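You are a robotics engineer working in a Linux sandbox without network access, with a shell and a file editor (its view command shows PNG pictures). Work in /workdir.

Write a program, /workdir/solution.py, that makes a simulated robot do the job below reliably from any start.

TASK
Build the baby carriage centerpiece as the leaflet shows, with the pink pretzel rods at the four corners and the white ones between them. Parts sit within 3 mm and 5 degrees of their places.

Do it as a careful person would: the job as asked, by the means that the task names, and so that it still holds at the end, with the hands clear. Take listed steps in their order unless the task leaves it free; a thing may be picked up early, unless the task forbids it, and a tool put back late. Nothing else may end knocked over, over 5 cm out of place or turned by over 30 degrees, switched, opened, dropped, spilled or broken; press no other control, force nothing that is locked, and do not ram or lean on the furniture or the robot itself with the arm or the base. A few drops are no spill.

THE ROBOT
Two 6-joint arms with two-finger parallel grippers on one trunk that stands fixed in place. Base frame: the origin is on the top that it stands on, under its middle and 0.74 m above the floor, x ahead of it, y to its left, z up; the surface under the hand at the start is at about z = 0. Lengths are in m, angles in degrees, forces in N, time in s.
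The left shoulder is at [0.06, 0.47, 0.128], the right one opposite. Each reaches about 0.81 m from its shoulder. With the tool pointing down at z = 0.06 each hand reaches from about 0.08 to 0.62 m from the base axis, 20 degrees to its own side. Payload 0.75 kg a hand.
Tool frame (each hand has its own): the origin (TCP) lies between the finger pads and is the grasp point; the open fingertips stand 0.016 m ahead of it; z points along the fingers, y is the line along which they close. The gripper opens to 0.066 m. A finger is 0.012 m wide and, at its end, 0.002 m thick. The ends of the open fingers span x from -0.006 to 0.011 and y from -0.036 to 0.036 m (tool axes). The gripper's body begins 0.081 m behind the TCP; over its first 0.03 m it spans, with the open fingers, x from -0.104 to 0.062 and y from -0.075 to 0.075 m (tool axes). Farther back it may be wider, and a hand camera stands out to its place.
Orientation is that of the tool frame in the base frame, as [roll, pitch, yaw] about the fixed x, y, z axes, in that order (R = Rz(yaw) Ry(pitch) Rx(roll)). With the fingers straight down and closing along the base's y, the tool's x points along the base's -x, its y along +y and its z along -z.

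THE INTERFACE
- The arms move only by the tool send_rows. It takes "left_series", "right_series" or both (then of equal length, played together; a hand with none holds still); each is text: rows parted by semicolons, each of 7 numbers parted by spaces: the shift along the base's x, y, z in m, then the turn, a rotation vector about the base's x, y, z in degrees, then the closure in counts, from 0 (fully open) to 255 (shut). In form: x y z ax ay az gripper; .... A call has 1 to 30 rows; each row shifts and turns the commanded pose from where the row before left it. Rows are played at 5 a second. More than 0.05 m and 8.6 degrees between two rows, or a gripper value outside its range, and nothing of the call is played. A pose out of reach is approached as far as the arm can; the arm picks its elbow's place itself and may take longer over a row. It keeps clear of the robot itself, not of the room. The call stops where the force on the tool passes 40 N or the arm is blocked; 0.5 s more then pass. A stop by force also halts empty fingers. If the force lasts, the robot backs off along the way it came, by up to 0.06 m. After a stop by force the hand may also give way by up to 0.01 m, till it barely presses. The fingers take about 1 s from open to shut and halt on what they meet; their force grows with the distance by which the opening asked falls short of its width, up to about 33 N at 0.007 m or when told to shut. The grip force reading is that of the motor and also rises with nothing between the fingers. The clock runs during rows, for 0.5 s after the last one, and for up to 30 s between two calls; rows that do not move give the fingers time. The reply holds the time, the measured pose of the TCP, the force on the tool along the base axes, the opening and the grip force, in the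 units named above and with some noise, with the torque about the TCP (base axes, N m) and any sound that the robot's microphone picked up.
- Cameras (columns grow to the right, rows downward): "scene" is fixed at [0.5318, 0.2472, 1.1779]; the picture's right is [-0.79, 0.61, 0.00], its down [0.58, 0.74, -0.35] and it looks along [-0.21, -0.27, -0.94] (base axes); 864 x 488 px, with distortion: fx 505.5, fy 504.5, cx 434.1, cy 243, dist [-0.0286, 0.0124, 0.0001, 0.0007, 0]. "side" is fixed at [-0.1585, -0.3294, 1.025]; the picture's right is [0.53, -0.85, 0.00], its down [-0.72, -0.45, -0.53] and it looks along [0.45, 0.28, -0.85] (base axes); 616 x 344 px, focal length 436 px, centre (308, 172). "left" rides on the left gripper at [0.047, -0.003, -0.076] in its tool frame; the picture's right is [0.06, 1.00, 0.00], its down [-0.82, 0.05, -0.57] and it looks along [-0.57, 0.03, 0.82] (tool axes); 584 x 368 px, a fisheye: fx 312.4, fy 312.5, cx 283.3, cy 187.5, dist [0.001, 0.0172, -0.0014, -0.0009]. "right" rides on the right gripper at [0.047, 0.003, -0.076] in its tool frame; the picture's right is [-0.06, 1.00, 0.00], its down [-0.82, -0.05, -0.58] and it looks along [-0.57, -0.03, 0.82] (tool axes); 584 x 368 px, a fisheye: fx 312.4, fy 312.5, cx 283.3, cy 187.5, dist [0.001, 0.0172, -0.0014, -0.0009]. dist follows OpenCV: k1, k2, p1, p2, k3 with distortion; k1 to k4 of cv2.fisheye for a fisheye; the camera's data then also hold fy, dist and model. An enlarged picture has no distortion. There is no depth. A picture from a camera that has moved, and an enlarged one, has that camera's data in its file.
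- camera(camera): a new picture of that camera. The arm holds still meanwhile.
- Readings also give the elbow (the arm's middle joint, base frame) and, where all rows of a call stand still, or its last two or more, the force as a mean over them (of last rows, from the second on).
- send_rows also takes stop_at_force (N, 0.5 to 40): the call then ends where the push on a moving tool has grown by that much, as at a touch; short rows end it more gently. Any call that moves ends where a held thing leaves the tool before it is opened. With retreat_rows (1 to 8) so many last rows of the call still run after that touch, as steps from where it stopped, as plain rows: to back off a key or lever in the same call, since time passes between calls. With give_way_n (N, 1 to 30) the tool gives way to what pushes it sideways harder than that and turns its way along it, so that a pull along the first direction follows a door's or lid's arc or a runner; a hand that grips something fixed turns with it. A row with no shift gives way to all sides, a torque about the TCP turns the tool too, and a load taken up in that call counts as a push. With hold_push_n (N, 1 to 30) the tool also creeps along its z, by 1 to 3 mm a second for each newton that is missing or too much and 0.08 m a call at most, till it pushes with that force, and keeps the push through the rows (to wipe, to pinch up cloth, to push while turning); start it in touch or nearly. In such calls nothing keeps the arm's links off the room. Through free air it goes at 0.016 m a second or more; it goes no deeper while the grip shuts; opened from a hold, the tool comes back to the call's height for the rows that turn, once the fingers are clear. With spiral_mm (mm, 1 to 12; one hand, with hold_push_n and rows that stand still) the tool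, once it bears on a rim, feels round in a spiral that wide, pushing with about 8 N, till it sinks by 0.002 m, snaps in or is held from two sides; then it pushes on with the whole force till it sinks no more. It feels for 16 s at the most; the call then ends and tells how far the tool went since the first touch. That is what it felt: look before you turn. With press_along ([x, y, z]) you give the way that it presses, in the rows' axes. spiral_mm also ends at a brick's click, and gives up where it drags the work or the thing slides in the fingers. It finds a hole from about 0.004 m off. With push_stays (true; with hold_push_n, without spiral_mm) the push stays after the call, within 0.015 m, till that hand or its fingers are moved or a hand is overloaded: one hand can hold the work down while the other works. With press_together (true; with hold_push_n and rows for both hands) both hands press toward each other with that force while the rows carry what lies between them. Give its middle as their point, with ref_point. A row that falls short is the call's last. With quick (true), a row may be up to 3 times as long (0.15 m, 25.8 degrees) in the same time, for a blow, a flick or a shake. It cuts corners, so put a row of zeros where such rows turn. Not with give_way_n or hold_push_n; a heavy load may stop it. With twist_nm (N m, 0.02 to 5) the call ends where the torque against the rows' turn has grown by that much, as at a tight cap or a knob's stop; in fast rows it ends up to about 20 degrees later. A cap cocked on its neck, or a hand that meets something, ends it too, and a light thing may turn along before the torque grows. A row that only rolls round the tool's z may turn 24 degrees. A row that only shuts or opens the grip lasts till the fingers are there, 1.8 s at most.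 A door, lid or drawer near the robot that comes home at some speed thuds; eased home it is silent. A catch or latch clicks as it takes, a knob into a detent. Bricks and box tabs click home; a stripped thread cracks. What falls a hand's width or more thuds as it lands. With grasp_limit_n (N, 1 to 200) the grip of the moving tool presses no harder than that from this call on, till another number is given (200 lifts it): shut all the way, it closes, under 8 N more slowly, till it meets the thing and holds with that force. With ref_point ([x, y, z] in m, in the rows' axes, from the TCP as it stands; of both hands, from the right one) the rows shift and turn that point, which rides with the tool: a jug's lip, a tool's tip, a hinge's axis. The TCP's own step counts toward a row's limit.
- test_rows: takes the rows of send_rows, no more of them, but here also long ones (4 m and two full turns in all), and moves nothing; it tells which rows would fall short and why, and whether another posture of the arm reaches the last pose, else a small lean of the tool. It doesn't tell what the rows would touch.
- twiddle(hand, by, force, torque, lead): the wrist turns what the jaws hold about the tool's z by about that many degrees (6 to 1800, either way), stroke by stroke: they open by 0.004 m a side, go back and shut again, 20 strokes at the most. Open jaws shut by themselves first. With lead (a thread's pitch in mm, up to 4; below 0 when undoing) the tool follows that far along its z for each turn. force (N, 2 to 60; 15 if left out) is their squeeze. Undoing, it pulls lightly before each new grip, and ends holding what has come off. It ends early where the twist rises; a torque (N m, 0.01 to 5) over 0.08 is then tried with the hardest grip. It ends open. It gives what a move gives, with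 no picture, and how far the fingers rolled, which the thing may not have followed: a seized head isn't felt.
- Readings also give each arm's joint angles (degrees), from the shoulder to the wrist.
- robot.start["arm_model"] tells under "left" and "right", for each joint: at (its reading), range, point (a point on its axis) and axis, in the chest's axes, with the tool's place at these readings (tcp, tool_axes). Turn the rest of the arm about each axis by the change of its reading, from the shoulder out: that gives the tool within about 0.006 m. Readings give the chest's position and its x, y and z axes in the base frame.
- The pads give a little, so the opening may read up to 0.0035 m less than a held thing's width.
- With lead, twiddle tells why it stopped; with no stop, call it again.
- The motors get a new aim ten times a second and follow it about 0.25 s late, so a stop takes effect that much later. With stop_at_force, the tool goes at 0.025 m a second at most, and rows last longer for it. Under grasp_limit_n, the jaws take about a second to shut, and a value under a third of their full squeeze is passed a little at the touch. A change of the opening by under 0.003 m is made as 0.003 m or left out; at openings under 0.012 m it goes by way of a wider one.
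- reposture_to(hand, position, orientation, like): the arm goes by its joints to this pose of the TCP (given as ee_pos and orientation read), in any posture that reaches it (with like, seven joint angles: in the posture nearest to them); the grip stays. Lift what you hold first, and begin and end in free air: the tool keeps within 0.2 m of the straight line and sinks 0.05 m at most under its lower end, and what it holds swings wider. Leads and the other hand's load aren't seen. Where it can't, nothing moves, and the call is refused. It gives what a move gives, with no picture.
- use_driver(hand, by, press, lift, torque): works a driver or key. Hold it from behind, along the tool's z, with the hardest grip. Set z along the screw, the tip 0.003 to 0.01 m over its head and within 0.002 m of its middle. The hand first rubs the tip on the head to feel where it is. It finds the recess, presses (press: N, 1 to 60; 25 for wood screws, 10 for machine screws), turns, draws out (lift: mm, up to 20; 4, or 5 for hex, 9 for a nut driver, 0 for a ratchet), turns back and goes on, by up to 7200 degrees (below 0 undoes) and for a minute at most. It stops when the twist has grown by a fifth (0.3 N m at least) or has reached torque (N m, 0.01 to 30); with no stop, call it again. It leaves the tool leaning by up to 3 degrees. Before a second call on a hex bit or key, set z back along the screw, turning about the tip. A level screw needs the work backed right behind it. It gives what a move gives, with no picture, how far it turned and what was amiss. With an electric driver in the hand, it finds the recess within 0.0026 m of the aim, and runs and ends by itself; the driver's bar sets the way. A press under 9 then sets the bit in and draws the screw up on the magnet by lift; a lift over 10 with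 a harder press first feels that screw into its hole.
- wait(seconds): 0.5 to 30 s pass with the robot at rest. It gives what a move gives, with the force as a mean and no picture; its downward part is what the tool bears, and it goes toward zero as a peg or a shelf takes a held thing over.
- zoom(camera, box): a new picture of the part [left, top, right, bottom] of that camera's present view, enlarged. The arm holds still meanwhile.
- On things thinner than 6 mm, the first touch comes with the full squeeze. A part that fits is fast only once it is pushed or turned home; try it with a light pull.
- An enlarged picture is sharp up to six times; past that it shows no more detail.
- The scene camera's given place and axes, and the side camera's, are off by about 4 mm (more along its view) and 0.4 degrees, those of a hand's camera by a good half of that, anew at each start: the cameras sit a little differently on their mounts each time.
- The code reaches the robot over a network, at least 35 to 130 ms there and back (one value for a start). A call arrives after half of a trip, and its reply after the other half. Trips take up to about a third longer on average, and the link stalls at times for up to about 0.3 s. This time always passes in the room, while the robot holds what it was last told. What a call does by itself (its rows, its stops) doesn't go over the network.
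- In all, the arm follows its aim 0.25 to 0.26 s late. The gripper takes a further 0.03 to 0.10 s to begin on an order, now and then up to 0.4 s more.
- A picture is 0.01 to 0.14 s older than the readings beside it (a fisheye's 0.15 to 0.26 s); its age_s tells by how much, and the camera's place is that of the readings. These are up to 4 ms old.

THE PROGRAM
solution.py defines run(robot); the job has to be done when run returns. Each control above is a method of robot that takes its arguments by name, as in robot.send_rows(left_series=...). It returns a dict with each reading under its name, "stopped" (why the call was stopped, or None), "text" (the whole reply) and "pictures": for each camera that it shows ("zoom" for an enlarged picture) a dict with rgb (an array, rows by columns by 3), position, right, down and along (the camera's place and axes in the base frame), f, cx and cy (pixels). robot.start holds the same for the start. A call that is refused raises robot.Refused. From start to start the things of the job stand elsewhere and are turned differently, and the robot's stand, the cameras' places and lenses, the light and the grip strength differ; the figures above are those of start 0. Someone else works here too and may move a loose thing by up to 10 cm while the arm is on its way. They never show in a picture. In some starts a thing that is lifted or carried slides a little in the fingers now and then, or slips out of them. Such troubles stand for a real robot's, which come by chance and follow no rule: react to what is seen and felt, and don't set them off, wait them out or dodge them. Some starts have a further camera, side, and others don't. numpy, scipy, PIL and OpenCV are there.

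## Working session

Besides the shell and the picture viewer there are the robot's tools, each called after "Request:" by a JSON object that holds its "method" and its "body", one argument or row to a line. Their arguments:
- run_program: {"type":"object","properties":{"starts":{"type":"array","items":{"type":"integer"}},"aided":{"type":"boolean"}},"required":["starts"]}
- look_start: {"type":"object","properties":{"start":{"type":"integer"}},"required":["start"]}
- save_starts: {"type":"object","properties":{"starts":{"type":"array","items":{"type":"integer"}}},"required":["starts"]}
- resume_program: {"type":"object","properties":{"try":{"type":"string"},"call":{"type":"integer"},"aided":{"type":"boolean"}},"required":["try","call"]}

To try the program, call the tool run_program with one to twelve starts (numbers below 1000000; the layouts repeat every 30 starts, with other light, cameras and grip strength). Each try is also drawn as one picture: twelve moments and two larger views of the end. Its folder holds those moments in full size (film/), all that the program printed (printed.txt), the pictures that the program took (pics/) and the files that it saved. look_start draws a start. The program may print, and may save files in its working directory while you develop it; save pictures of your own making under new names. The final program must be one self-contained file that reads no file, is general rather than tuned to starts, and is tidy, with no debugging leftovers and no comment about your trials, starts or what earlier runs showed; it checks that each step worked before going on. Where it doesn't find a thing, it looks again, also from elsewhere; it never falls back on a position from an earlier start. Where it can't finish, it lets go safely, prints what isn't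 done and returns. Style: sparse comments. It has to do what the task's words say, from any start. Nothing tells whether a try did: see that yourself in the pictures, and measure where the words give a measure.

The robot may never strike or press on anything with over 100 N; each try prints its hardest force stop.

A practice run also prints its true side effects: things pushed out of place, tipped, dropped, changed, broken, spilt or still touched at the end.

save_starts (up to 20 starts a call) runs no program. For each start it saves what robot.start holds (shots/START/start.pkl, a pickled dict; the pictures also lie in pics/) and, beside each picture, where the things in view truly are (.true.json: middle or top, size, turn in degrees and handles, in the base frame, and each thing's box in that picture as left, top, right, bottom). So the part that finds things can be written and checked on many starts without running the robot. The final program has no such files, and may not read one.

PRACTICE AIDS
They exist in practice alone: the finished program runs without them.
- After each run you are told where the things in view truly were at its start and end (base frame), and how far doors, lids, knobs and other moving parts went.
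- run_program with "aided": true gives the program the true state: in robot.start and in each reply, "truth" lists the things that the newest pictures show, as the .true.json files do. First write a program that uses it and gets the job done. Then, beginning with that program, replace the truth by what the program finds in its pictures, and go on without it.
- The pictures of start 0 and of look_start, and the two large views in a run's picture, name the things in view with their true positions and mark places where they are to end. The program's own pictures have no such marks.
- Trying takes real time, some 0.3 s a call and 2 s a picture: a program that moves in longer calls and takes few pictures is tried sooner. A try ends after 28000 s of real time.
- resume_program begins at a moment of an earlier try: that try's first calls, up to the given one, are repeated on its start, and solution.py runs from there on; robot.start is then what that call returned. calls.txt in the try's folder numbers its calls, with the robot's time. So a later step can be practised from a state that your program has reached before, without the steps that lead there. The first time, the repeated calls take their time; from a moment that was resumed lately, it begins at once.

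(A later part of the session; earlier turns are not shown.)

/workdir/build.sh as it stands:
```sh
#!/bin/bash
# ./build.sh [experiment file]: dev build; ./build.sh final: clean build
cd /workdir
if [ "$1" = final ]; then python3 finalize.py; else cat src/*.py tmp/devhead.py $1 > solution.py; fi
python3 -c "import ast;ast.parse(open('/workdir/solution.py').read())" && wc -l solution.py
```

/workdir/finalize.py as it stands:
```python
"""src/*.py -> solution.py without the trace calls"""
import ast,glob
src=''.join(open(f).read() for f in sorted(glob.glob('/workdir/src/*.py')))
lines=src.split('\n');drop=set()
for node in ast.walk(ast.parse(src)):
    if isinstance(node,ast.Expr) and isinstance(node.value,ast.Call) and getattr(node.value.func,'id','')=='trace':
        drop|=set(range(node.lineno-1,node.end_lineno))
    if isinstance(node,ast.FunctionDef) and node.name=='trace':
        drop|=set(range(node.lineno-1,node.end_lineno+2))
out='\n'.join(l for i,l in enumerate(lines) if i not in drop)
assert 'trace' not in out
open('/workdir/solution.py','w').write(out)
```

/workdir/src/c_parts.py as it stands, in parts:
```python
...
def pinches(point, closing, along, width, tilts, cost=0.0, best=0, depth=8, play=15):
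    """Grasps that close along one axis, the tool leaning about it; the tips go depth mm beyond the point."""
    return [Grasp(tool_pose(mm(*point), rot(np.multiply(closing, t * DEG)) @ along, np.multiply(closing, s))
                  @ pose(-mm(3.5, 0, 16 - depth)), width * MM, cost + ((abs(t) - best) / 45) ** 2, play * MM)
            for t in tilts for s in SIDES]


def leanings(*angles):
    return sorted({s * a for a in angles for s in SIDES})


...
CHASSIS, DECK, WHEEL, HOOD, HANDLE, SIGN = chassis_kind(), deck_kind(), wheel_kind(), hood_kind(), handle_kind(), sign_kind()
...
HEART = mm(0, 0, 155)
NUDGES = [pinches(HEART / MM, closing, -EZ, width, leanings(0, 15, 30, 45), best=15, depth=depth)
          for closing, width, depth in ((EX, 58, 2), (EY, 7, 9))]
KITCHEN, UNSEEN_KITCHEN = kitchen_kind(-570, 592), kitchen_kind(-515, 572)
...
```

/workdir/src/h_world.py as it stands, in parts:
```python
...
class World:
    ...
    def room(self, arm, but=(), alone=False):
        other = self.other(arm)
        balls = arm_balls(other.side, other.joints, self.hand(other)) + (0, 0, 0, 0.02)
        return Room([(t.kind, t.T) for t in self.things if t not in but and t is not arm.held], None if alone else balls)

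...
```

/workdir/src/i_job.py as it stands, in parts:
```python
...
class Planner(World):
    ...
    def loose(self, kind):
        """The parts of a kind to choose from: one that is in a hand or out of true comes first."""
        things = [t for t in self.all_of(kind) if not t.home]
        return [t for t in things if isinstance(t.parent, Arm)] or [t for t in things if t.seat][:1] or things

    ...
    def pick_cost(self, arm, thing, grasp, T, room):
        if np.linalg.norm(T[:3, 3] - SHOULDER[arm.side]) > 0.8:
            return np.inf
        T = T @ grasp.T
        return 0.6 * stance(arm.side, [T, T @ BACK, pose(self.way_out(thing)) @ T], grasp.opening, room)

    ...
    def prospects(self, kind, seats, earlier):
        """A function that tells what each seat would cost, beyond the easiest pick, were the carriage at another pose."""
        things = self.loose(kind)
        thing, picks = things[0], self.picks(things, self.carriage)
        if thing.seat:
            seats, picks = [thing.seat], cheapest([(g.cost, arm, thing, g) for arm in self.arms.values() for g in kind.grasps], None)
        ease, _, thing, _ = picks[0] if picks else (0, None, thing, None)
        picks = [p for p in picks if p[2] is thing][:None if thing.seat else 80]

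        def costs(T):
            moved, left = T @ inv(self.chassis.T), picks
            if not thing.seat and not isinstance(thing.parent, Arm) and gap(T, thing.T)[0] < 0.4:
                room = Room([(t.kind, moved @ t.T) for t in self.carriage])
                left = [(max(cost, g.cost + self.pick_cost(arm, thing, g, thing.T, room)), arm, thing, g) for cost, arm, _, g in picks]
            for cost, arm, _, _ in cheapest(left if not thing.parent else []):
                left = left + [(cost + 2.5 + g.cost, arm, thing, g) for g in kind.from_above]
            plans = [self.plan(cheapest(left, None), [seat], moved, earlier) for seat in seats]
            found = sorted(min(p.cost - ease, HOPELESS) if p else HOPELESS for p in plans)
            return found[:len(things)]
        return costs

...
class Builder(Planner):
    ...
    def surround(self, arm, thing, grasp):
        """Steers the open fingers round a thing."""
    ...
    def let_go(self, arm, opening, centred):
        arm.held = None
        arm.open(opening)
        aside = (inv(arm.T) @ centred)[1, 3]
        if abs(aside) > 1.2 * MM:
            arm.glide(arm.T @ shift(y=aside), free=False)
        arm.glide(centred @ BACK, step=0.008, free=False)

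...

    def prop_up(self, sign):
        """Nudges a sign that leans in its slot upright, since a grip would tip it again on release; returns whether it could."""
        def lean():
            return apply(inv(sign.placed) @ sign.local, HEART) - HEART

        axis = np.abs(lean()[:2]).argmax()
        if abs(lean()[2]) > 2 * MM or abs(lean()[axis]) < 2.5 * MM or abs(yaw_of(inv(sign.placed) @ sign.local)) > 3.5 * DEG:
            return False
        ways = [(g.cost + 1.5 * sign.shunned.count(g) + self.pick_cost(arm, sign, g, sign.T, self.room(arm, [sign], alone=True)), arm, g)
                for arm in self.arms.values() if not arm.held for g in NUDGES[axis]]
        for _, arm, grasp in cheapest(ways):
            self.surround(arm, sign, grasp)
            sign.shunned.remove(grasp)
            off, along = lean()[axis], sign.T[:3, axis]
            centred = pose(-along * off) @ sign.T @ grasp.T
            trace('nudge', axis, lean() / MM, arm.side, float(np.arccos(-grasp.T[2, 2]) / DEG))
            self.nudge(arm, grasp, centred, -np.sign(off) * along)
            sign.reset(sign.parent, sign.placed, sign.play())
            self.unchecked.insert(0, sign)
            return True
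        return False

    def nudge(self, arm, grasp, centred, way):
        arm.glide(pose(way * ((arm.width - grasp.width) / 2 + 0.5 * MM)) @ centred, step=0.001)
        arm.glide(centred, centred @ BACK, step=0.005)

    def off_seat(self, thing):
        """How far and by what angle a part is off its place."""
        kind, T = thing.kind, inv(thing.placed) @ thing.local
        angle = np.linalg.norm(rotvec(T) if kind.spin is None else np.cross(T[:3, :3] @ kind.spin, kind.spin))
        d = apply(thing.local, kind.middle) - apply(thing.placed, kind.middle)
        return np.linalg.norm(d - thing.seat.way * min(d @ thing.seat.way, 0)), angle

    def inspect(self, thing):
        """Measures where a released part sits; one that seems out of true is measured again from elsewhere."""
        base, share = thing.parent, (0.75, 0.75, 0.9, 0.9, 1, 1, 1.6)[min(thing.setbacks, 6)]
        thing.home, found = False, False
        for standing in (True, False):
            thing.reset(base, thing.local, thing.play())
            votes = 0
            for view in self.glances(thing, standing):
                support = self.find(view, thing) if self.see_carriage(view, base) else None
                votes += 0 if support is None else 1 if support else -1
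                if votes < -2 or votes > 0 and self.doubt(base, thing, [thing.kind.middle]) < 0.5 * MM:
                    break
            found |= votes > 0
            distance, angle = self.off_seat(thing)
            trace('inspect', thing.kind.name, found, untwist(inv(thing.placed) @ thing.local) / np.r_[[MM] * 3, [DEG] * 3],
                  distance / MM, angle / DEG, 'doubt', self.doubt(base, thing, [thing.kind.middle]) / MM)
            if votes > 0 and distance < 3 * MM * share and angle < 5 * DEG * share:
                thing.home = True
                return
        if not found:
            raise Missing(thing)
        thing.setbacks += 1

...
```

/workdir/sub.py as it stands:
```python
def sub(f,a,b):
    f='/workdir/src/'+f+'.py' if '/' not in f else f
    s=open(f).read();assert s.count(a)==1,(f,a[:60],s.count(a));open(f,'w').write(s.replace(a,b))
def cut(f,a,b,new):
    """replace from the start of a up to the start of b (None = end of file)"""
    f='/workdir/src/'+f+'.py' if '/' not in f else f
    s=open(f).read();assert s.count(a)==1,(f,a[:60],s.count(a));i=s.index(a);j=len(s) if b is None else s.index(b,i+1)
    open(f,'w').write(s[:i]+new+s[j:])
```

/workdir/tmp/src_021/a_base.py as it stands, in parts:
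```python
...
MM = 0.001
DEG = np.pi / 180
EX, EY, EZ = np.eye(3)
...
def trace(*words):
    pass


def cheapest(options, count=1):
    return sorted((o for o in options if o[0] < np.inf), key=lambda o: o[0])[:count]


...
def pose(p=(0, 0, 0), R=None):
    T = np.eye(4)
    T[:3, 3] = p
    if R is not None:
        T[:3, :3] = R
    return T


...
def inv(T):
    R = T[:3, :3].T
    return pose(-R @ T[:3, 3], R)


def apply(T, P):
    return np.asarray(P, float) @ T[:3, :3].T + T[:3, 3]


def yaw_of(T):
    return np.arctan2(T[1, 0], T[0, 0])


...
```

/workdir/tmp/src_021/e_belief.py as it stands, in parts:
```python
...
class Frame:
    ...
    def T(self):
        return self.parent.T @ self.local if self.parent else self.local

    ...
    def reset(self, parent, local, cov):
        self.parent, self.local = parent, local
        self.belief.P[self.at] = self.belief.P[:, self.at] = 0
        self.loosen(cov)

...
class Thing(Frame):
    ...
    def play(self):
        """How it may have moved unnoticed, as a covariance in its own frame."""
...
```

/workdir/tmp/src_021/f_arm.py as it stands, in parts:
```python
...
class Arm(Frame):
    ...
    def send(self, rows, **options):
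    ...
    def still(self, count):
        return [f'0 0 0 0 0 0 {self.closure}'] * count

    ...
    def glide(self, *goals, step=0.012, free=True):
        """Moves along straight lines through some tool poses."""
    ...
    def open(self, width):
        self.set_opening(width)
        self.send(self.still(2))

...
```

Request:
{"method": "run_program", "body": {
  "starts": [31,33,34,38,39,35]
}}

```text
start 31: the program ran to its end; ended at 758 s after 524 calls; force stops 0; side effects: none; picture: runs/023_start31/film.png
truly, at the start (base frame, m): carriage chassis middle [0.33, -0.035, 0.056], turned -113.0 degrees; long side panel middle [0.353, 0.279, 0.035], turned -115.0 degrees; short end panel middle [0.327, 0.347, 0.035], turned -115.0 degrees; long side panel middle [0.4, 0.257, 0.035], turned -115.0 degrees; short end panel middle [0.284, 0.256, 0.035], turned -115.0 degrees; carriage wheel middle [0.239, 0.382, 0.035], turned -115.0 degrees; carriage wheel middle [0.2, 0.301, 0.035], turned -115.0 degrees; carriage wheel middle [0.279, 0.363, 0.035], turned -115.0 degrees; carriage wheel middle [0.241, 0.282, 0.035], turned -115.0 degrees; carriage deck middle [0.507, -0.308, 0.026], turned -7.0 degrees; carriage hood middle [0.299, -0.218, 0.03], turned -74.0 degrees; carriage handle middle [0.42, -0.427, 0.005], turned 7.0 degrees; heart sign middle [0.33, -0.333, 0.113], turned -91.0 degrees; pink pretzel rod middle [0.232, -0.302, 0.073], turned -91.0 degrees; white pretzel rod middle [0.276, -0.302, 0.073], turned -91.0 degrees; pink pretzel rod middle [0.275, -0.342, 0.073], turned -91.0 degrees
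truly, at the end (base frame, m): carriage chassis middle [0.33, -0.035, 0.056], turned -113.0 degrees; long side panel middle [0.353, 0.279, 0.035], turned -115.0 degrees; short end panel middle [0.327, 0.347, 0.035], turned -115.0 degrees; long side panel middle [0.4, 0.257, 0.035], turned -115.0 degrees; short end panel middle [0.284, 0.256, 0.035], turned -115.0 degrees; carriage wheel middle [0.239, 0.382, 0.035], turned -115.0 degrees; carriage wheel middle [0.2, 0.301, 0.035], turned -115.0 degrees; carriage wheel middle [0.279, 0.363, 0.035], turned -115.0 degrees; carriage wheel middle [0.241, 0.282, 0.035], turned -115.0 degrees; carriage deck middle [0.507, -0.308, 0.026], turned -7.0 degrees; carriage hood middle [0.299, -0.218, 0.03], turned -74.0 degrees; carriage handle middle [0.42, -0.427, 0.005], turned 7.0 degrees; heart sign middle [0.526, -0.311, 0.111], turned -7.0 degrees; pink pretzel rod middle [0.232, -0.302, 0.073], turned -91.0 degrees; white pretzel rod middle [0.276, -0.302, 0.073], turned -91.0 degrees; pink pretzel rod middle [0.275, -0.342, 0.073], turned -91.0 degrees
real 933s cpu 54s calls 524

start 33: the program ran to its end; ended at 743 s after 502 calls; force stops 0; side effects: none; picture: runs/023_start33/film.png
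truly, at the start (base frame, m): carriage chassis middle [0.316, -0.039, 0.056], turned 140.0 degrees; long side panel middle [0.296, 0.247, 0.035], turned -77.0 degrees; short end panel middle [0.234, 0.284, 0.035], turned -77.0 degrees; long side panel middle [0.347, 0.258, 0.035], turned -77.0 degrees; short end panel middle [0.256, 0.186, 0.035], turned -77.0 degrees; carriage wheel middle [0.143, 0.257, 0.035], turned -77.0 degrees; carriage wheel middle [0.163, 0.17, 0.035], turned -77.0 degrees; carriage wheel middle [0.186, 0.268, 0.035], turned -77.0 degrees; carriage wheel middle [0.207, 0.18, 0.035], turned -77.0 degrees; carriage deck middle [0.497, -0.265, 0.026], turned -163.0 degrees; carriage hood middle [0.319, -0.233, 0.03], turned -94.0 degrees; carriage handle middle [0.412, -0.447, 0.005], turned 35.0 degrees; heart sign middle [0.302, -0.341, 0.113], turned -90.0 degrees; pink pretzel rod middle [0.203, -0.311, 0.073], turned -90.0 degrees; white pretzel rod middle [0.247, -0.311, 0.073], turned -90.0 degrees; pink pretzel rod middle [0.247, -0.351, 0.073], turned -90.0 degrees
truly, at the end (base frame, m): carriage chassis middle [0.316, -0.039, 0.056], turned 140.0 degrees; long side panel middle [0.296, 0.247, 0.035], turned -77.0 degrees; short end panel middle [0.234, 0.284, 0.035], turned -77.0 degrees; long side panel middle [0.347, 0.258, 0.035], turned -77.0 degrees; short end panel middle [0.256, 0.186, 0.035], turned -77.0 degrees; carriage wheel middle [0.143, 0.257, 0.035], turned -77.0 degrees; carriage wheel middle [0.163, 0.17, 0.035], turned -77.0 degrees; carriage wheel middle [0.186, 0.268, 0.035], turned -77.0 degrees; carriage wheel middle [0.207, 0.18, 0.035], turned -77.0 degrees; carriage deck middle [0.497, -0.265,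 0.026], turned -163.0 degrees; carriage hood middle [0.319, -0.233, 0.03], turned -94.0 degrees; carriage handle middle [0.412, -0.447, 0.005], turned 35.0 degrees; heart sign middle [0.476, -0.269, 0.111], turned 17.0 degrees; pink pretzel rod middle [0.203, -0.311, 0.073], turned -90.0 degrees; white pretzel rod middle [0.247, -0.311, 0.073], turned -90.0 degrees; pink pretzel rod middle [0.247, -0.351, 0.073], turned -90.0 degrees
real 935s cpu 54s calls 502

start 34: the program ran to its end; ended at 781 s after 532 calls; force stops 0; side effects: none; picture: runs/023_start34/film.png
truly, at the start (base frame, m): carriage chassis middle [0.378, 0.032, 0.056], turned -91.0 degrees; long side panel middle [0.362, 0.317, 0.035], turned -79.0 degrees; short end panel middle [0.302, 0.356, 0.035], turned -79.0 degrees; long side panel middle [0.413, 0.326, 0.035], turned -79.0 degrees; short end panel middle [0.32, 0.258, 0.035], turned -79.0 degrees; carriage wheel middle [0.209, 0.334, 0.035], turned -79.0 degrees; carriage wheel middle [0.226, 0.245, 0.035], turned -79.0 degrees; carriage wheel middle [0.254, 0.342, 0.035], turned -79.0 degrees; carriage wheel middle [0.27, 0.254, 0.035], turned -79.0 degrees; carriage deck middle [0.564, -0.227, 0.026], turned -115.0 degrees; carriage hood middle [0.371, -0.138, 0.03], turned -81.0 degrees; carriage handle middle [0.176, -0.159, 0.005], turned -171.0 degrees; heart sign middle [0.295, -0.283, 0.113], turned -56.0 degrees; pink pretzel rod middle [0.197, -0.314, 0.073], turned -56.0 degrees; white pretzel rod middle [0.233, -0.289, 0.073], turned -56.0 degrees; pink pretzel rod middle [0.256, -0.322, 0.073], turned -56.0 degrees
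truly, at the end (base frame, m): carriage chassis middle [0.378, 0.032, 0.056], turned -91.0 degrees; long side panel middle [0.362, 0.317, 0.035], turned -79.0 degrees; short end panel middle [0.302, 0.356, 0.035], turned -79.0 degrees; long side panel middle [0.413, 0.326, 0.035], turned -79.0 degrees; short end panel middle [0.32, 0.258, 0.035], turned -79.0 degrees; carriage wheel middle [0.209, 0.334, 0.035], turned -79.0 degrees; carriage wheel middle [0.226, 0.245, 0.035], turned -79.0 degrees; carriage wheel middle [0.254, 0.342, 0.035], turned -79.0 degrees; carriage wheel middle [0.27, 0.254, 0.035], turned -79.0 degrees; carriage deck middle [0.564, -0.227, 0.026], turned -115.0 degrees; carriage hood middle [0.371, -0.138, 0.03], turned -81.0 degrees; carriage handle middle [0.176, -0.159, 0.005], turned -171.0 degrees; heart sign middle [0.559, -0.243, 0.111], turned 66.0 degrees; pink pretzel rod middle [0.197, -0.314, 0.073], turned -56.0 degrees; white pretzel rod middle [0.233, -0.289, 0.073], turned -56.0 degrees; pink pretzel rod middle [0.256, -0.322, 0.073], turned -56.0 degrees
real 937s cpu 52s calls 532

start 38: the program ran to its end; ended at 678 s after 521 calls; force stops 0; side effects: none; picture: runs/023_start38/film.png
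truly, at the start (base frame, m): carriage chassis middle [0.239, -0.004, 0.056], turned 27.0 degrees; long side panel middle [0.373, 0.306, 0.035], turned -84.0 degrees; short end panel middle [0.316, 0.35, 0.035], turned -84.0 degrees; long side panel middle [0.425, 0.311, 0.035], turned -84.0 degrees; short end panel middle [0.327, 0.25, 0.035], turned -84.0 degrees; carriage wheel middle [0.222, 0.335, 0.035], turned -84.0 degrees; carriage wheel middle [0.232, 0.245, 0.035], turned -84.0 degrees; carriage wheel middle [0.267, 0.339, 0.035], turned -84.0 degrees; carriage wheel middle [0.276, 0.25, 0.035], turned -84.0 degrees; carriage deck middle [0.456, -0.233, 0.026], turned -89.0 degrees; carriage hood middle [0.262, -0.195, 0.03], turned -100.0 degrees; carriage handle middle [0.386, -0.494, 0.005], turned -34.0 degrees; heart sign middle [0.327, -0.372, 0.113], turned -86.0 degrees; pink pretzel rod middle [0.226, -0.349, 0.073], turned -86.0 degrees; white pretzel rod middle [0.27, -0.346, 0.073], turned -86.0 degrees; pink pretzel rod middle [0.273, -0.386, 0.073], turned -86.0 degrees
truly, at the end (base frame, m): carriage chassis middle [0.239, -0.004, 0.056], turned 27.0 degrees; long side panel middle [0.373, 0.306, 0.035], turned -84.0 degrees; short end panel middle [0.316, 0.35, 0.035], turned -84.0 degrees; long side panel middle [0.425, 0.311, 0.035], turned -84.0 degrees; short end panel middle [0.327, 0.25, 0.035], turned -84.0 degrees; carriage wheel middle [0.222, 0.335, 0.035], turned -84.0 degrees; carriage wheel middle [0.232, 0.245, 0.035], turned -84.0 degrees; carriage wheel middle [0.267, 0.339, 0.035], turned -84.0 degrees; carriage wheel middle [0.276, 0.25, 0.035], turned -84.0 degrees; carriage deck middle [0.456, -0.233, 0.026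], turned -89.0 degrees; carriage hood middle [0.262, -0.195, 0.03], turned -100.0 degrees; carriage handle middle [0.386, -0.494, 0.005], turned -34.0 degrees; heart sign middle [0.457, -0.255, 0.111], turned 91.0 degrees; pink pretzel rod middle [0.226, -0.349, 0.073], turned -86.0 degrees; white pretzel rod middle [0.27, -0.346, 0.073], turned -86.0 degrees; pink pretzel rod middle [0.273, -0.386, 0.073], turned -86.0 degrees
real 904s cpu 55s calls 521

start 39: the program ran to its end; ended at 776 s after 553 calls; force stops 0; side effects: none; picture: runs/023_start39/film.png
truly, at the start (base frame, m): carriage chassis middle [0.259, 0.0, 0.056], turned 61.0 degrees; long side panel middle [0.359, 0.309, 0.035], turned -79.0 degrees; short end panel middle [0.299, 0.348, 0.035], turned -79.0 degrees; long side panel middle [0.41, 0.319, 0.035], turned -79.0 degrees; short end panel middle [0.317, 0.25, 0.035], turned -79.0 degrees; carriage wheel middle [0.206, 0.326, 0.035], turned -79.0 degrees; carriage wheel middle [0.223, 0.237, 0.035], turned -79.0 degrees; carriage wheel middle [0.251, 0.334, 0.035], turned -79.0 degrees; carriage wheel middle [0.267, 0.246, 0.035], turned -79.0 degrees; carriage deck middle [0.477, -0.282, 0.026], turned -105.0 degrees; carriage hood middle [0.292, -0.189, 0.03], turned -118.0 degrees; carriage handle middle [0.586, -0.484, 0.005], turned 141.0 degrees; heart sign middle [0.349, -0.369, 0.113], turned -98.0 degrees; pink pretzel rod middle [0.256, -0.325, 0.073], turned -98.0 degrees; white pretzel rod middle [0.299, -0.332, 0.073], turned -98.0 degrees; pink pretzel rod middle [0.293, -0.371, 0.073], turned -98.0 degrees
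truly, at the end (base frame, m): carriage chassis middle [0.259, 0.0, 0.056], turned 61.0 degrees; long side panel middle [0.359, 0.309, 0.035], turned -79.0 degrees; short end panel middle [0.299, 0.348, 0.035], turned -79.0 degrees; long side panel middle [0.41, 0.319, 0.035], turned -79.0 degrees; short end panel middle [0.317, 0.25, 0.035], turned -79.0 degrees; carriage wheel middle [0.206, 0.326, 0.035], turned -79.0 degrees; carriage wheel middle [0.223, 0.237, 0.035], turned -79.0 degrees; carriage wheel middle [0.251, 0.334, 0.035], turned -79.0 degrees; carriage wheel middle [0.267, 0.246, 0.035], turned -79.0 degrees; carriage deck middle [0.477, -0.282, 0.026], turned -105.0 degrees; carriage hood middle [0.292, -0.189, 0.03], turned -118.0 degrees; carriage handle middle [0.586, -0.484, 0.005], turned 141.0 degrees; heart sign middle [0.473, -0.298, 0.111], turned 75.0 degrees; pink pretzel rod middle [0.256, -0.325, 0.073], turned -98.0 degrees; white pretzel rod middle [0.299, -0.332, 0.073], turned -98.0 degrees; pink pretzel rod middle [0.293, -0.371, 0.073], turned -98.0 degrees
real 971s cpu 57s calls 553

start 35: the program ran to its end; ended at 780 s after 528 calls; force stops 0; side effects: none; picture: runs/023_start35/film.png
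truly, at the start (base frame, m): carriage chassis middle [0.359, 0.054, 0.056], turned 97.0 degrees; long side panel middle [0.4, 0.315, 0.035], turned -114.0 degrees; short end panel middle [0.372, 0.382, 0.035], turned -114.0 degrees; long side panel middle [0.447, 0.294, 0.035], turned -114.0 degrees; short end panel middle [0.332, 0.291, 0.035], turned -114.0 degrees; carriage wheel middle [0.284, 0.416, 0.035], turned -114.0 degrees; carriage wheel middle [0.247, 0.334, 0.035], turned -114.0 degrees; carriage wheel middle [0.325, 0.398, 0.035], turned -114.0 degrees; carriage wheel middle [0.288, 0.316, 0.035], turned -114.0 degrees; carriage deck middle [0.53, -0.302, 0.026], turned 179.0 degrees; carriage hood middle [0.296, -0.129, 0.03], turned -125.0 degrees; carriage handle middle [0.122, -0.175, 0.005], turned -27.0 degrees; heart sign middle [0.34, -0.281, 0.113], turned -92.0 degrees; pink pretzel rod middle [0.243, -0.247, 0.073], turned -92.0 degrees; white pretzel rod middle [0.287, -0.249, 0.073], turned -92.0 degrees; pink pretzel rod middle [0.286, -0.289, 0.073], turned -92.0 degrees
truly, at the end (base frame, m): carriage chassis middle [0.359, 0.054, 0.056], turned 97.0 degrees; long side panel middle [0.4, 0.315, 0.035], turned -114.0 degrees; short end panel middle [0.372, 0.382, 0.035], turned -114.0 degrees; long side panel middle [0.447, 0.294, 0.035], turned -114.0 degrees; short end panel middle [0.332, 0.291, 0.035], turned -114.0 degrees; carriage wheel middle [0.284, 0.416, 0.035], turned -114.0 degrees; carriage wheel middle [0.247, 0.334, 0.035], turned -114.0 degrees; carriage wheel middle [0.325, 0.398, 0.035], turned -114.0 degrees; carriage wheel middle [0.288, 0.316, 0.035], turned -114.0 degrees; carriage deck middle [0.53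, -0.302, 0.026], turned 179.0 degrees; carriage hood middle [0.296, -0.129, 0.03], turned -125.0 degrees; carriage handle middle [0.122, -0.175, 0.005], turned -27.0 degrees; heart sign middle [0.511, -0.302, 0.111], turned -1.0 degrees; pink pretzel rod middle [0.243, -0.247, 0.073], turned -92.0 degrees; white pretzel rod middle [0.287, -0.249, 0.073], turned -92.0 degrees; pink pretzel rod middle [0.286, -0.289, 0.073], turned -92.0 degrees
real 944s cpu 55s calls 528
```

```bash
cd /workdir && cat > tmp/t62.py <<'EOF'
import glob,re,sys
res={}
for d in sorted(glob.glob(f'runs/{sys.argv[1]}_*')):
    ev=[]
    for l in open(d+'/trace.txt'):
        w=l.split()
        a=[[float(x) for x in s.split()] for s in re.findall(r'\[([^\]]*)\]',l)]
        if 'TROUBLE' in l: ev.append(['T',l.strip()])
        elif w[2] in('touch','plan') : ev.append(['G',None,None])
        elif w[2]=='nudge': ev.append(['N',int(w[3]),None,a[0]])
        elif w[2]=='pushed': ev[-1]+= [int(w[3]),float(w[4])]
        elif w[2]=='inspect' and ev: ev[-1][2]=(a[0][3],a[0][4],a[0][5],float(l.split(']')[1].split()[0]))
    s=''
    for e in ev:
        if e[0]=='T': s+='\n'+e[1];continue
        if not e[2]: continue
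        r='(%.1f,%.1f,%.0f)%.1f'%e[2]
        if e[0]=='G': s+='\nG'+r
        else:
            s+=f' {"xy"[e[1]]}{e[4]}[{e[5]:.1f}]'+r
            t=e[2][1-e[1]]; res.setdefault((e[1],e[4]),[]).append(round(t*(1 if e[1]==0 else -1)*(1 if e[3][e[1]]>0 else -1),1))
    print(d,'; '.join(x for x in s.split('\n') if '[' in x or 'TROUBLE' in x))
for k in sorted(res): print(k,sorted(res[k]))
EOF
./py tmp/t62.py 023
```

```text
runs/023_start31 G(-1.0,2.7,0)3.6 x2[-1.2](-2.2,0.8,0)3.0 y2[-0.7](0.2,0.8,-0)1.2; G(2.2,1.4,0)3.5 y1[0.1](-1.2,2.2,0)3.2 x1[-1.9](-2.0,-0.6,0)3.3 y1[-2.2](0.0,2.9,0)3.2 x1[-2.0](0.1,-0.9,0)1.8; G(-0.1,-3.0,-0)3.8 x2[-2.2](-2.0,0.1,0)2.9 y2[-1.5](-0.0,0.1,-0)0.2; G(2.1,-0.1,-0)2.9 y1[-1.1](0.3,-0.1,0)0.6; G(-2.2,2.5,0)4.1 x2[-0.8](-2.1,-0.1,0)3.0 y2[0.4](2.1,-0.1,-0)2.8 y2[-1.2](-2.2,-0.1,-0)2.9 y2[-1.0](0.4,-0.1,-0)1.0; G(0.0,2.8,0)3.4 x0[0.5](0.2,-2.8,0)3.8 x0[1.0](0.0,-2.9,-0)4.0 x0[0.5](0.5,-0.2,0)0.8; G(-0.2,-3.0,-0)3.9 x1[-2.5](-0.1,-0.5,-0)0.8
runs/023_start33 G(-1.0,-2.9,-0)3.9 x2[-1.4](2.2,0.2,-0)2.8 y2[-1.8](0.1,0.2,-1)0.5; G(0.0,2.9,-0)3.5 x0[1.6](0.1,2.9,0)3.4 x0[1.3](-2.0,-1.2,0)3.3 y0[0.5](1.0,-1.4,0)2.5 x0[0.6](2.1,0.4,-0)2.9; G(0.2,-2.9,0)3.6 x0[-0.2](-0.3,2.8,0)3.4 x0[0.8](-0.2,-0.1,-0)1.1; G(2.0,-1.6,0)3.3 y1[-0.9](-1.1,-2.9,0)4.1 x1[-1.6](-2.2,-0.0,0)3.2 y1[-1.2](-0.1,-0.0,0)0.4; G(-0.6,-2.9,0)3.7 x2[-1.6](-2.4,-0.1,0)3.1 y2[-1.2](-2.5,-0.0,-0)3.2 y2[-1.2](0.2,0.0,0)0.6; G(0.8,2.9,-0)3.6 x0[0.6](2.2,-0.2,0)2.7 y0[-0.1](2.1,-0.0,0)2.7 y0[0.1](-2.2,-0.0,-0)3.0 y0[-0.7](-2.4,-0.1,-0)3.1
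runs/023_start34 G(-0.6,-1.8,0)2.3 x0[0.9](0.1,3.1,-0)3.5 x0[0.2](-0.0,1.0,0)1.4; G(1.8,2.8,-0)4.3 x2[-1.5](2.2,0.0,-0)2.7 y2[0.0](-1.1,2.8,-1)3.7 x2[-1.6](-2.2,-0.1,0)2.8 y2[-1.2](-0.2,0.1,0)0.2; G(0.1,2.9,-0)3.8 x0[0.6](0.4,-2.6,1)3.2 x0[0.7](0.4,0.1,1)0.8; G(2.2,-0.1,-0)2.6 y2[-1.2](-0.6,-0.0,-0)0.9; G(2.3,-0.0,0)2.7 y0[-0.6](2.3,-0.1,0)2.7 y0[-0.3](-0.3,-0.0,-0)0.6; G(-2.2,-0.1,-0)2.5 y1[-0.5](2.3,-0.1,-0)2.9 y1[-1.3](-0.9,-0.1,-0)1.2; G(-2.0,-0.1,-0)2.8 y2[-1.2](0.5,-0.1,0)1.1; G(-1.1,-2.9,-0)3.8 x0[1.4](-2.0,1.7,-0)3.5 y0[0.7](1.8,2.8,0)4.3
runs/023_start35 G(-0.1,2.8,0)3.5 x0[1.1](-0.6,-0.1,-0)1.0; G(-0.0,2.9,0)3.5 x2[-1.2](0.0,0.5,-0)0.7; G(-2.2,-0.0,0)2.8 y0[0.3](2.2,-0.0,0)2.6 y0[1.0](-2.2,-0.0,-0)3.0 y0[-0.1](2.1,-0.1,-0)2.5 y0[-0.2](-2.3,-0.1,-0)3.1; G(2.1,-0.1,-0)2.6 y2[-1.7](-0.2,-0.0,0)0.8; G(-0.1,-2.9,0)3.8 x2[-1.8](-0.1,-0.3,-0)0.6; G(2.0,-0.1,-0)2.5 y1[-1.4](-2.3,-0.0,-0)3.2 y1[-1.6](-2.3,-0.1,0)2.9 y1[-0.6](-2.1,0.0,0)3.0 y1[-2.3](-2.2,-0.0,0)2.8; G(-1.6,-2.9,0)4.3 x2[-2.2](-1.5,-0.8,-0)2.7 y2[-2.1](-0.2,0.2,-0)0.5
runs/023_start38 G(-1.9,2.6,-0)4.7 x1[-1.3](-2.0,0.5,0)2.9 y1[-1.2](0.4,-0.1,-0)0.8; G(-0.3,2.8,-0)3.9 x2[-0.5](0.1,-0.0,0)0.2; G(-0.8,2.9,-0)4.2 x2[-1.5](-0.9,0.0,0)1.6; G(-2.1,-0.2,-0)2.6 y0[0.0](0.9,-0.2,-0)1.5; G(-1.4,2.7,-0)4.1 x2[-1.1](-1.4,0.4,0)2.2; G(0.2,-2.8,-0)3.6 x0[-0.0](0.0,2.9,-0)3.6 x0[0.1](0.2,-0.6,0)1.1; G(-2.0,-0.2,-0)2.7 y2[-0.8](1.3,-0.1,0)1.8; G(0.1,-2.8,-0)3.5 x0[1.5](0.1,2.9,-0)3.6 x0[-0.6](0.2,-1.2,0)1.7
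runs/023_start39 G(2.2,-3.0,0)4.3 x1[-0.9](2.0,-0.3,0)2.3 y1[-1.3](-2.1,-0.2,-0)3.1 y1[-0.6](0.6,-0.0,0)1.3; G(0.7,-3.0,0)3.9 x2[-0.3](0.1,-0.6,-0)0.6; G(-2.2,-0.1,-0)3.0 y0[0.4](0.5,-3.0,0)3.9 x0[0.1](0.2,1.3,0)1.7; G(-2.1,-3.1,0)4.6 x1[-0.7](-1.9,-0.1,0)3.3 y1[-1.4](0.1,-3.0,0)3.9 x1[-1.6](0.3,-0.1,0)0.3; G(-2.0,-0.2,-0)2.8 y2[-0.9](-1.9,-0.4,-0)2.4 y2[-0.6](-0.4,-0.2,0)0.1; G(-2.0,-0.1,0)2.4 y0[1.0](2.4,-0.2,0)3.1 y0[1.3](0.2,-0.2,-0)0.8; G(2.1,-3.1,-0)4.8 x1[0.2](2.1,-0.7,0)2.6 y1[-0.8](0.2,0.0,0)0.5
(0, 0) [-3.1, -2.9, -2.9, -2.8, -2.8, -2.6, -1.7, -1.3, -1.2, -1.2, -0.6, -0.4, -0.2, -0.1, -0.1, -0.1, 0.2, 1.0, 2.9, 2.9]
(0, 1) [-0.9, -0.6, 0.0, 0.1, 0.1, 0.3, 0.5, 0.5, 0.7]
(0, 2) [-0.2, -0.1, -0.1, -0.1, 0.0, -0.0, 0.0, 0.1, 0.3, 0.4, 0.5, 0.6, 0.8, 0.8]
(1, 0) [-2.4, -2.3, -2.2, -2.2, -2.2, -2.1, -1.8, -1.0, -0.9, -0.5, -0.3, 0.2, 2.1, 2.3, 2.4]
(1, 1) [-2.3, -2.3, -2.1, -1.2, -1.1, -0.9, -0.6, -0.4, -0.1, -0.0, 0.1, 0.2, 0.3, 2.1, 2.2, 2.3]
(1, 2) [-2.2, -2.1, -1.3, -1.1, -0.6, -0.5, -0.4, -0.2, -0.2, -0.2, 0.0, 0.1, 0.2, 0.2, 0.4, 1.9, 2.5]
```

```bash
cd /workdir && cat > tmp/e5.py <<'EOF'
from sub import *
cut('i_job','    def prop_up(self, sign):','    def off_seat(self, thing):','''    def prop_up(self, sign):
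        """Cages a sign that leans in its slot till it stands, as a grip would tip it again on release; returns whether it could."""
        def lean():
            return apply(inv(sign.placed) @ sign.local, HEART) - HEART

        axis = np.abs(lean()[:2]).argmax()
        if abs(lean()[2]) > 2 * MM or abs(lean()[axis]) < 2.5 * MM or abs(yaw_of(inv(sign.placed) @ sign.local)) > 3.5 * DEG:
            return False
        ways = [(g.cost + 1.5 * sign.shunned.count(g) + self.pick_cost(arm, sign, g, sign.T, self.room(arm, [sign], alone=True)), arm, g)
                for arm in self.arms.values() if not arm.held for g in CAGES[axis]]
        for _, arm, cage in cheapest(ways):
            self.surround(arm, sign, cage)
            sign.shunned.remove(cage)
            off = lean()[axis]
            upright = sign.T @ pose(-np.eye(3)[axis] * (off + np.sign(off) * 0.3 * MM)) @ cage.T
            trace('nudge', axis, lean() / MM, arm.side, float(np.arccos(-cage.T[2, 2]) / DEG))
            self.unchecked.insert(0, sign)
            sign.reset(sign.parent, sign.placed, sign.play())
            arm.open(cage.width + 0.0023)
            arm.glide(upright, step=0.001)
            arm.send(arm.still(10))
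            self.let_go(arm, cage.opening, upright)
            return True
        return False

''')
sub('c_parts','''NUDGES = [pinches(HEART / MM, closing, -EZ, width, leanings(0, 15, 30, 45), best=15, depth=depth)
          for closing''','''CAGES = [pinches(HEART / MM, closing, -EZ, width, leanings(0, 15, 30, 45, 60), best=15, depth=depth)
         for closing''')
sub('i_job','''        things = self.loose(kind)
        picks = self.picks(things)
        if picks and (plan''','''        things = self.loose(kind)
        if kind is SIGN and things[0].seat and things[0].setbacks % 7 and self.prop_up(things[0]):
            return True
        picks = self.picks(things)
        if picks and (plan''')
sub('i_job','''        base, share = thing.parent, (0.75, 0.75, 0.9, 0.9, 1, 1, 1.6)[min(thing.setbacks, 6)]
''','''        base, tries = thing.parent, thing.setbacks // (2 if thing.kind is SIGN else 1)
        share = (0.75, 0.75, 0.9, 0.9, 1, 1, 1.6)[min(tries, 6)]
''')
EOF
./py tmp/e5.py; ./build.sh tmp/x_job.py; cat tmp/sum.sh; grep -h "TROUBLE" runs/02[01]_*/trace.txt | cut -d' ' -f4- | sort | uniq -c | sort -rn
```

```text
2563 solution.py
#!/bin/bash
for d in runs/$1_start*; do echo -n "${d#runs/}: "; grep -E " plan | shove |TROUBLE|touch up|detour|STOPPED" $d/trace.txt | awk '{printf "%s:%s ", $1,($3=="plan"?substr($4,1,2):substr($3,1,5))}'; echo; grep TROUBLE $d/trace.txt | cut -c1-90 | head -${2:-6}; done
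     25 there is no free way for the right arm
      5 there is no way to fit the hood
      3 the chassis is not where it was
      2 the rod rack is not where it was
      2 the deck slipped out of the fingers
      1 the sign does not go in
      1 the handle lies differently than was thought
      1 the deck is not where it was
      1 a pose is out of the left arm's reach
```

```bash
cd /workdir && grep -l "slipped" runs/0*/trace.txt runs/0*/printed.txt 2>/dev/null; for f in $(grep -l "slipped" runs/0*/trace.txt); do echo == $f; grep -B4 -A5 "slipped" $f | cut -c1-150 | head -24; done
```

```text
runs/015_start18/trace.txt
runs/016_start35/trace.txt
runs/020_start61/trace.txt
runs/021_start75/trace.txt
== runs/015_start18/trace.txt
520 811s close in hood 0.81 [ -0.63   1.46 -45.     0.38  -0.31  -0.16]
522 813s close in hood 0.88 [ -1.     0.32 -22.69   0.19  -0.06  -0.02]
528 822s gripped hood 57.7 [ 0.14 -0.2  -0.44  0.09  0.16 -0.03]
529 STOPPED stopped in row 3 (right hand): the held thing left the tool; the commanded pose is now the
530 825s TROUBLE the hood slipped out of the fingers
537 848s refind scene hood 0.81
537 848s moved by [ 14.9   56.81  -7.9    0.1   -0.   -91.01]
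537 848s TROUBLE there is no way to fit the hood
537 848s TROUBLE there is no way to fit the hood
537 848s TROUBLE there is no way to fit the hood
== runs/016_start35/trace.txt
774 971s rethink wheel 2 0.39 0.75 [ 0.17 -0.22 -0.4   3.63  0.3   0.6 ]
774 971s JUMPED
774 971s watch [0.75 0.7 ] [0. 0. 1.] [22.98 12.99] 0.11 [-2.6  -1.55  1.12]
775 STOPPED stopped in row 5 (left hand): the held thing left the tool; the commanded pose is now the 
776 977s TROUBLE the wheel slipped out of the fingers
778 977s vantage left [-0.09 -0.09  0.15] hidden 0.0 score 0.45
781 984s vantage right [ 0.07 -0.25  0.18] hidden 0.0 score 0.68
783 990s vantage left [0.03 0.12 0.15] hidden 0.0 score 0.53
786 999s vantage right [ 0.07 -0.26  0.18] hidden 0.0 score 1.48
792 1016s refind scene wheel 0.26
== runs/020_start61/trace.txt
207 315s close in deck 0.86 [  0.47  -0.58 -46.02  -0.11   0.17  -0.11]
209 317s close in deck 0.81 [  0.6    0.14 -23.54  -0.25   0.09  -0.15]
215 327s gripped deck 21.6 [-0.02  0.21  0.73  0.09  0.01 -0.08]
216 STOPPED stopped in row 11 (right hand): the held thing left the tool; the commanded pose is now th
217 331s TROUBLE the deck slipped out of the fingers
224 351s refind scene deck 0.93
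224 351s moved by [  2.73   0.58 -42.01  -0.17   0.18   2.46]
224 351s plan deck right 0.0 [  0.   0. 100.] tilt 0.0
229 362s close in deck 0.85 [  0.08   1.29 -45.41  -0.16   0.06  -0.12]
231 364s close in deck 0.81 [ -0.12  -0.81 -21.5   -0.03   0.05  -0.09]
== runs/021_start75/trace.txt
250 375s gripped deck 21.4 [-0.51  0.32 -1.01 -0.05 -0.18  0.05]
251 378s lifted 21.4
251 378s vantage left [0.15 0.15 0.15] hidden 0.0 score 0.74
253 STOPPED stopped in row 10 (right hand): the held thing left the tool; the commanded pose is now th
254 391s TROUBLE the deck slipped out of the fingers
261 408s refind scene deck 0.83
261 408s moved by [ 44.66  13.59 -88.39   5.53  -0.82  -3.  ]
261 408s plan deck right 2.78 [  0.   0. 100.] tilt 15.0
265 416s close in deck 0.88 [  0.26   0.25 -45.85   0.12  -0.07  -0.05]
267 418s close in deck 0.83 [  0.05  -0.62 -21.66   0.01  -0.07  -0.26]
```

```bash
cd /workdir && grep -h "rethink" runs/02[01]_*/trace.txt | wc -l; for d in runs/02[01]_*; do echo -n "$d: "; grep -B1 JUMPED $d/trace.txt | grep rethink | awk '{$2="";$3="";print}' | sed 's/ \+/ /g' | grep -v -E "chassis|rack" | awk -F'[][]' '{split($2,a," "); m=sqrt(a[1]^2+a[2]^2+a[3]^2); if (m>7) printf "%s |%.0f mm %s %s %s|; ", $1, m, a[4],a[5],a[6]}'; echo; done
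```

```text
1233
runs/020_start61: 908 pink rod 1 0.32 0.73  |7 mm -1.67 -1.78 0.13|; 988 sign 1 0.09 0.7  |12 mm 0.21 -0.8 -0.|; 989 sign 1 0.34 0.83  |18 mm -0.66 3.23 0.68|; 
runs/020_start64: 
runs/020_start66: 109 long panel 2 0.21 0.84  |8 mm -4.76 -6.38 -0.62|; 111 long panel 1 0.55 0.84  |7 mm 0.35 6.1 0.67|; 114 long panel 1 0.16 0.87  |10 mm 1.41 -5.84 2.76|; 124 long panel 2 0.48 0.78  |7 mm -1.55 -1.48 -0.79|; 127 long panel 1 0.11 0.78  |8 mm 0.07 -0.33 1.43|; 160 long panel 1 0.09 0.91  |12 mm 0.75 -1.1 0.47|; 187 long panel 1 0.22 0.8  |12 mm -0.97 1.58 -0.85|; 
runs/020_start67: 
runs/020_start68: 78 long panel 1 0.08 0.79  |14 mm -0.52 0.19 1.11|; 117 long panel 1 0.17 0.89  |20 mm 0.85 0.25 -0.35|; 
runs/020_start69: 725 handle 1 0.56 0.91  |15 mm -1.64 -23.12 -0.4|; 1044 pink rod 1 0.4 0.72  |7 mm -0.98 -1.68 -1.04|; 
runs/020_start74: 
runs/020_start79: 
runs/021_start60: 
runs/021_start62: 1089 sign 1 0.16 0.8  |14 mm 0.12 -1.14 0.87|; 1090 sign 1 0.34 0.74  |16 mm 0.43 1.85 -0.5|; 1115 sign 1 0.14 0.8  |11 mm -0.57 -1.32 0.75|; 1116 sign 1 0.29 0.71  |10 mm 0. 0.62 0.08|; 1162 sign 1 0.18 0.76  |10 mm -0.14 0.21 0.45|; 1163 sign 1 0.24 0.72  |9 mm -0.08 -0.35 -0.27|; 1257 white rod 1 0.56 0.77  |12 mm -0.06 -0.2 0.01|; 
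runs/021_start63: 989 sign 2 0.52 0.82  |8 mm -0.04 -2.74 0.16|; 
runs/021_start65: 1133 white rod 1 0.39 0.65  |9 mm 1.98 1.71 0.38|; 
runs/021_start70: 713 handle 1 0.46 0.66  |8 mm 3.01 -5.5 -3.77|; 718 handle 1 0.16 0.59  |29 mm 7.48 -15.89 -13.63|; 719 handle 1 0.11 0.64  |29 mm -10.95 14.38 10.77|; 727 handle 2 0.29 0.78  |9 mm -8.31 -0.25 -11.05|; 1111 sign 1 0.28 0.81  |16 mm -0.34 -0.38 0.41|; 1115 sign 2 0.54 0.64  |13 mm -0.17 -0.75 0.08|; 
runs/021_start71: 935 sign 1 0.31 0.75  |10 mm -0.93 -0.31 -0.75|; 
runs/021_start72: 558 handle 1 0.16 0.66  |14 mm 11.6 -2.06 5.7|; 
runs/021_start73: 262 handle 1 0.49 0.78  |30 mm 0.32 25.23 0.35|; 
runs/021_start75: 
runs/021_start76: 
runs/021_start77: 
runs/021_start78: 
```

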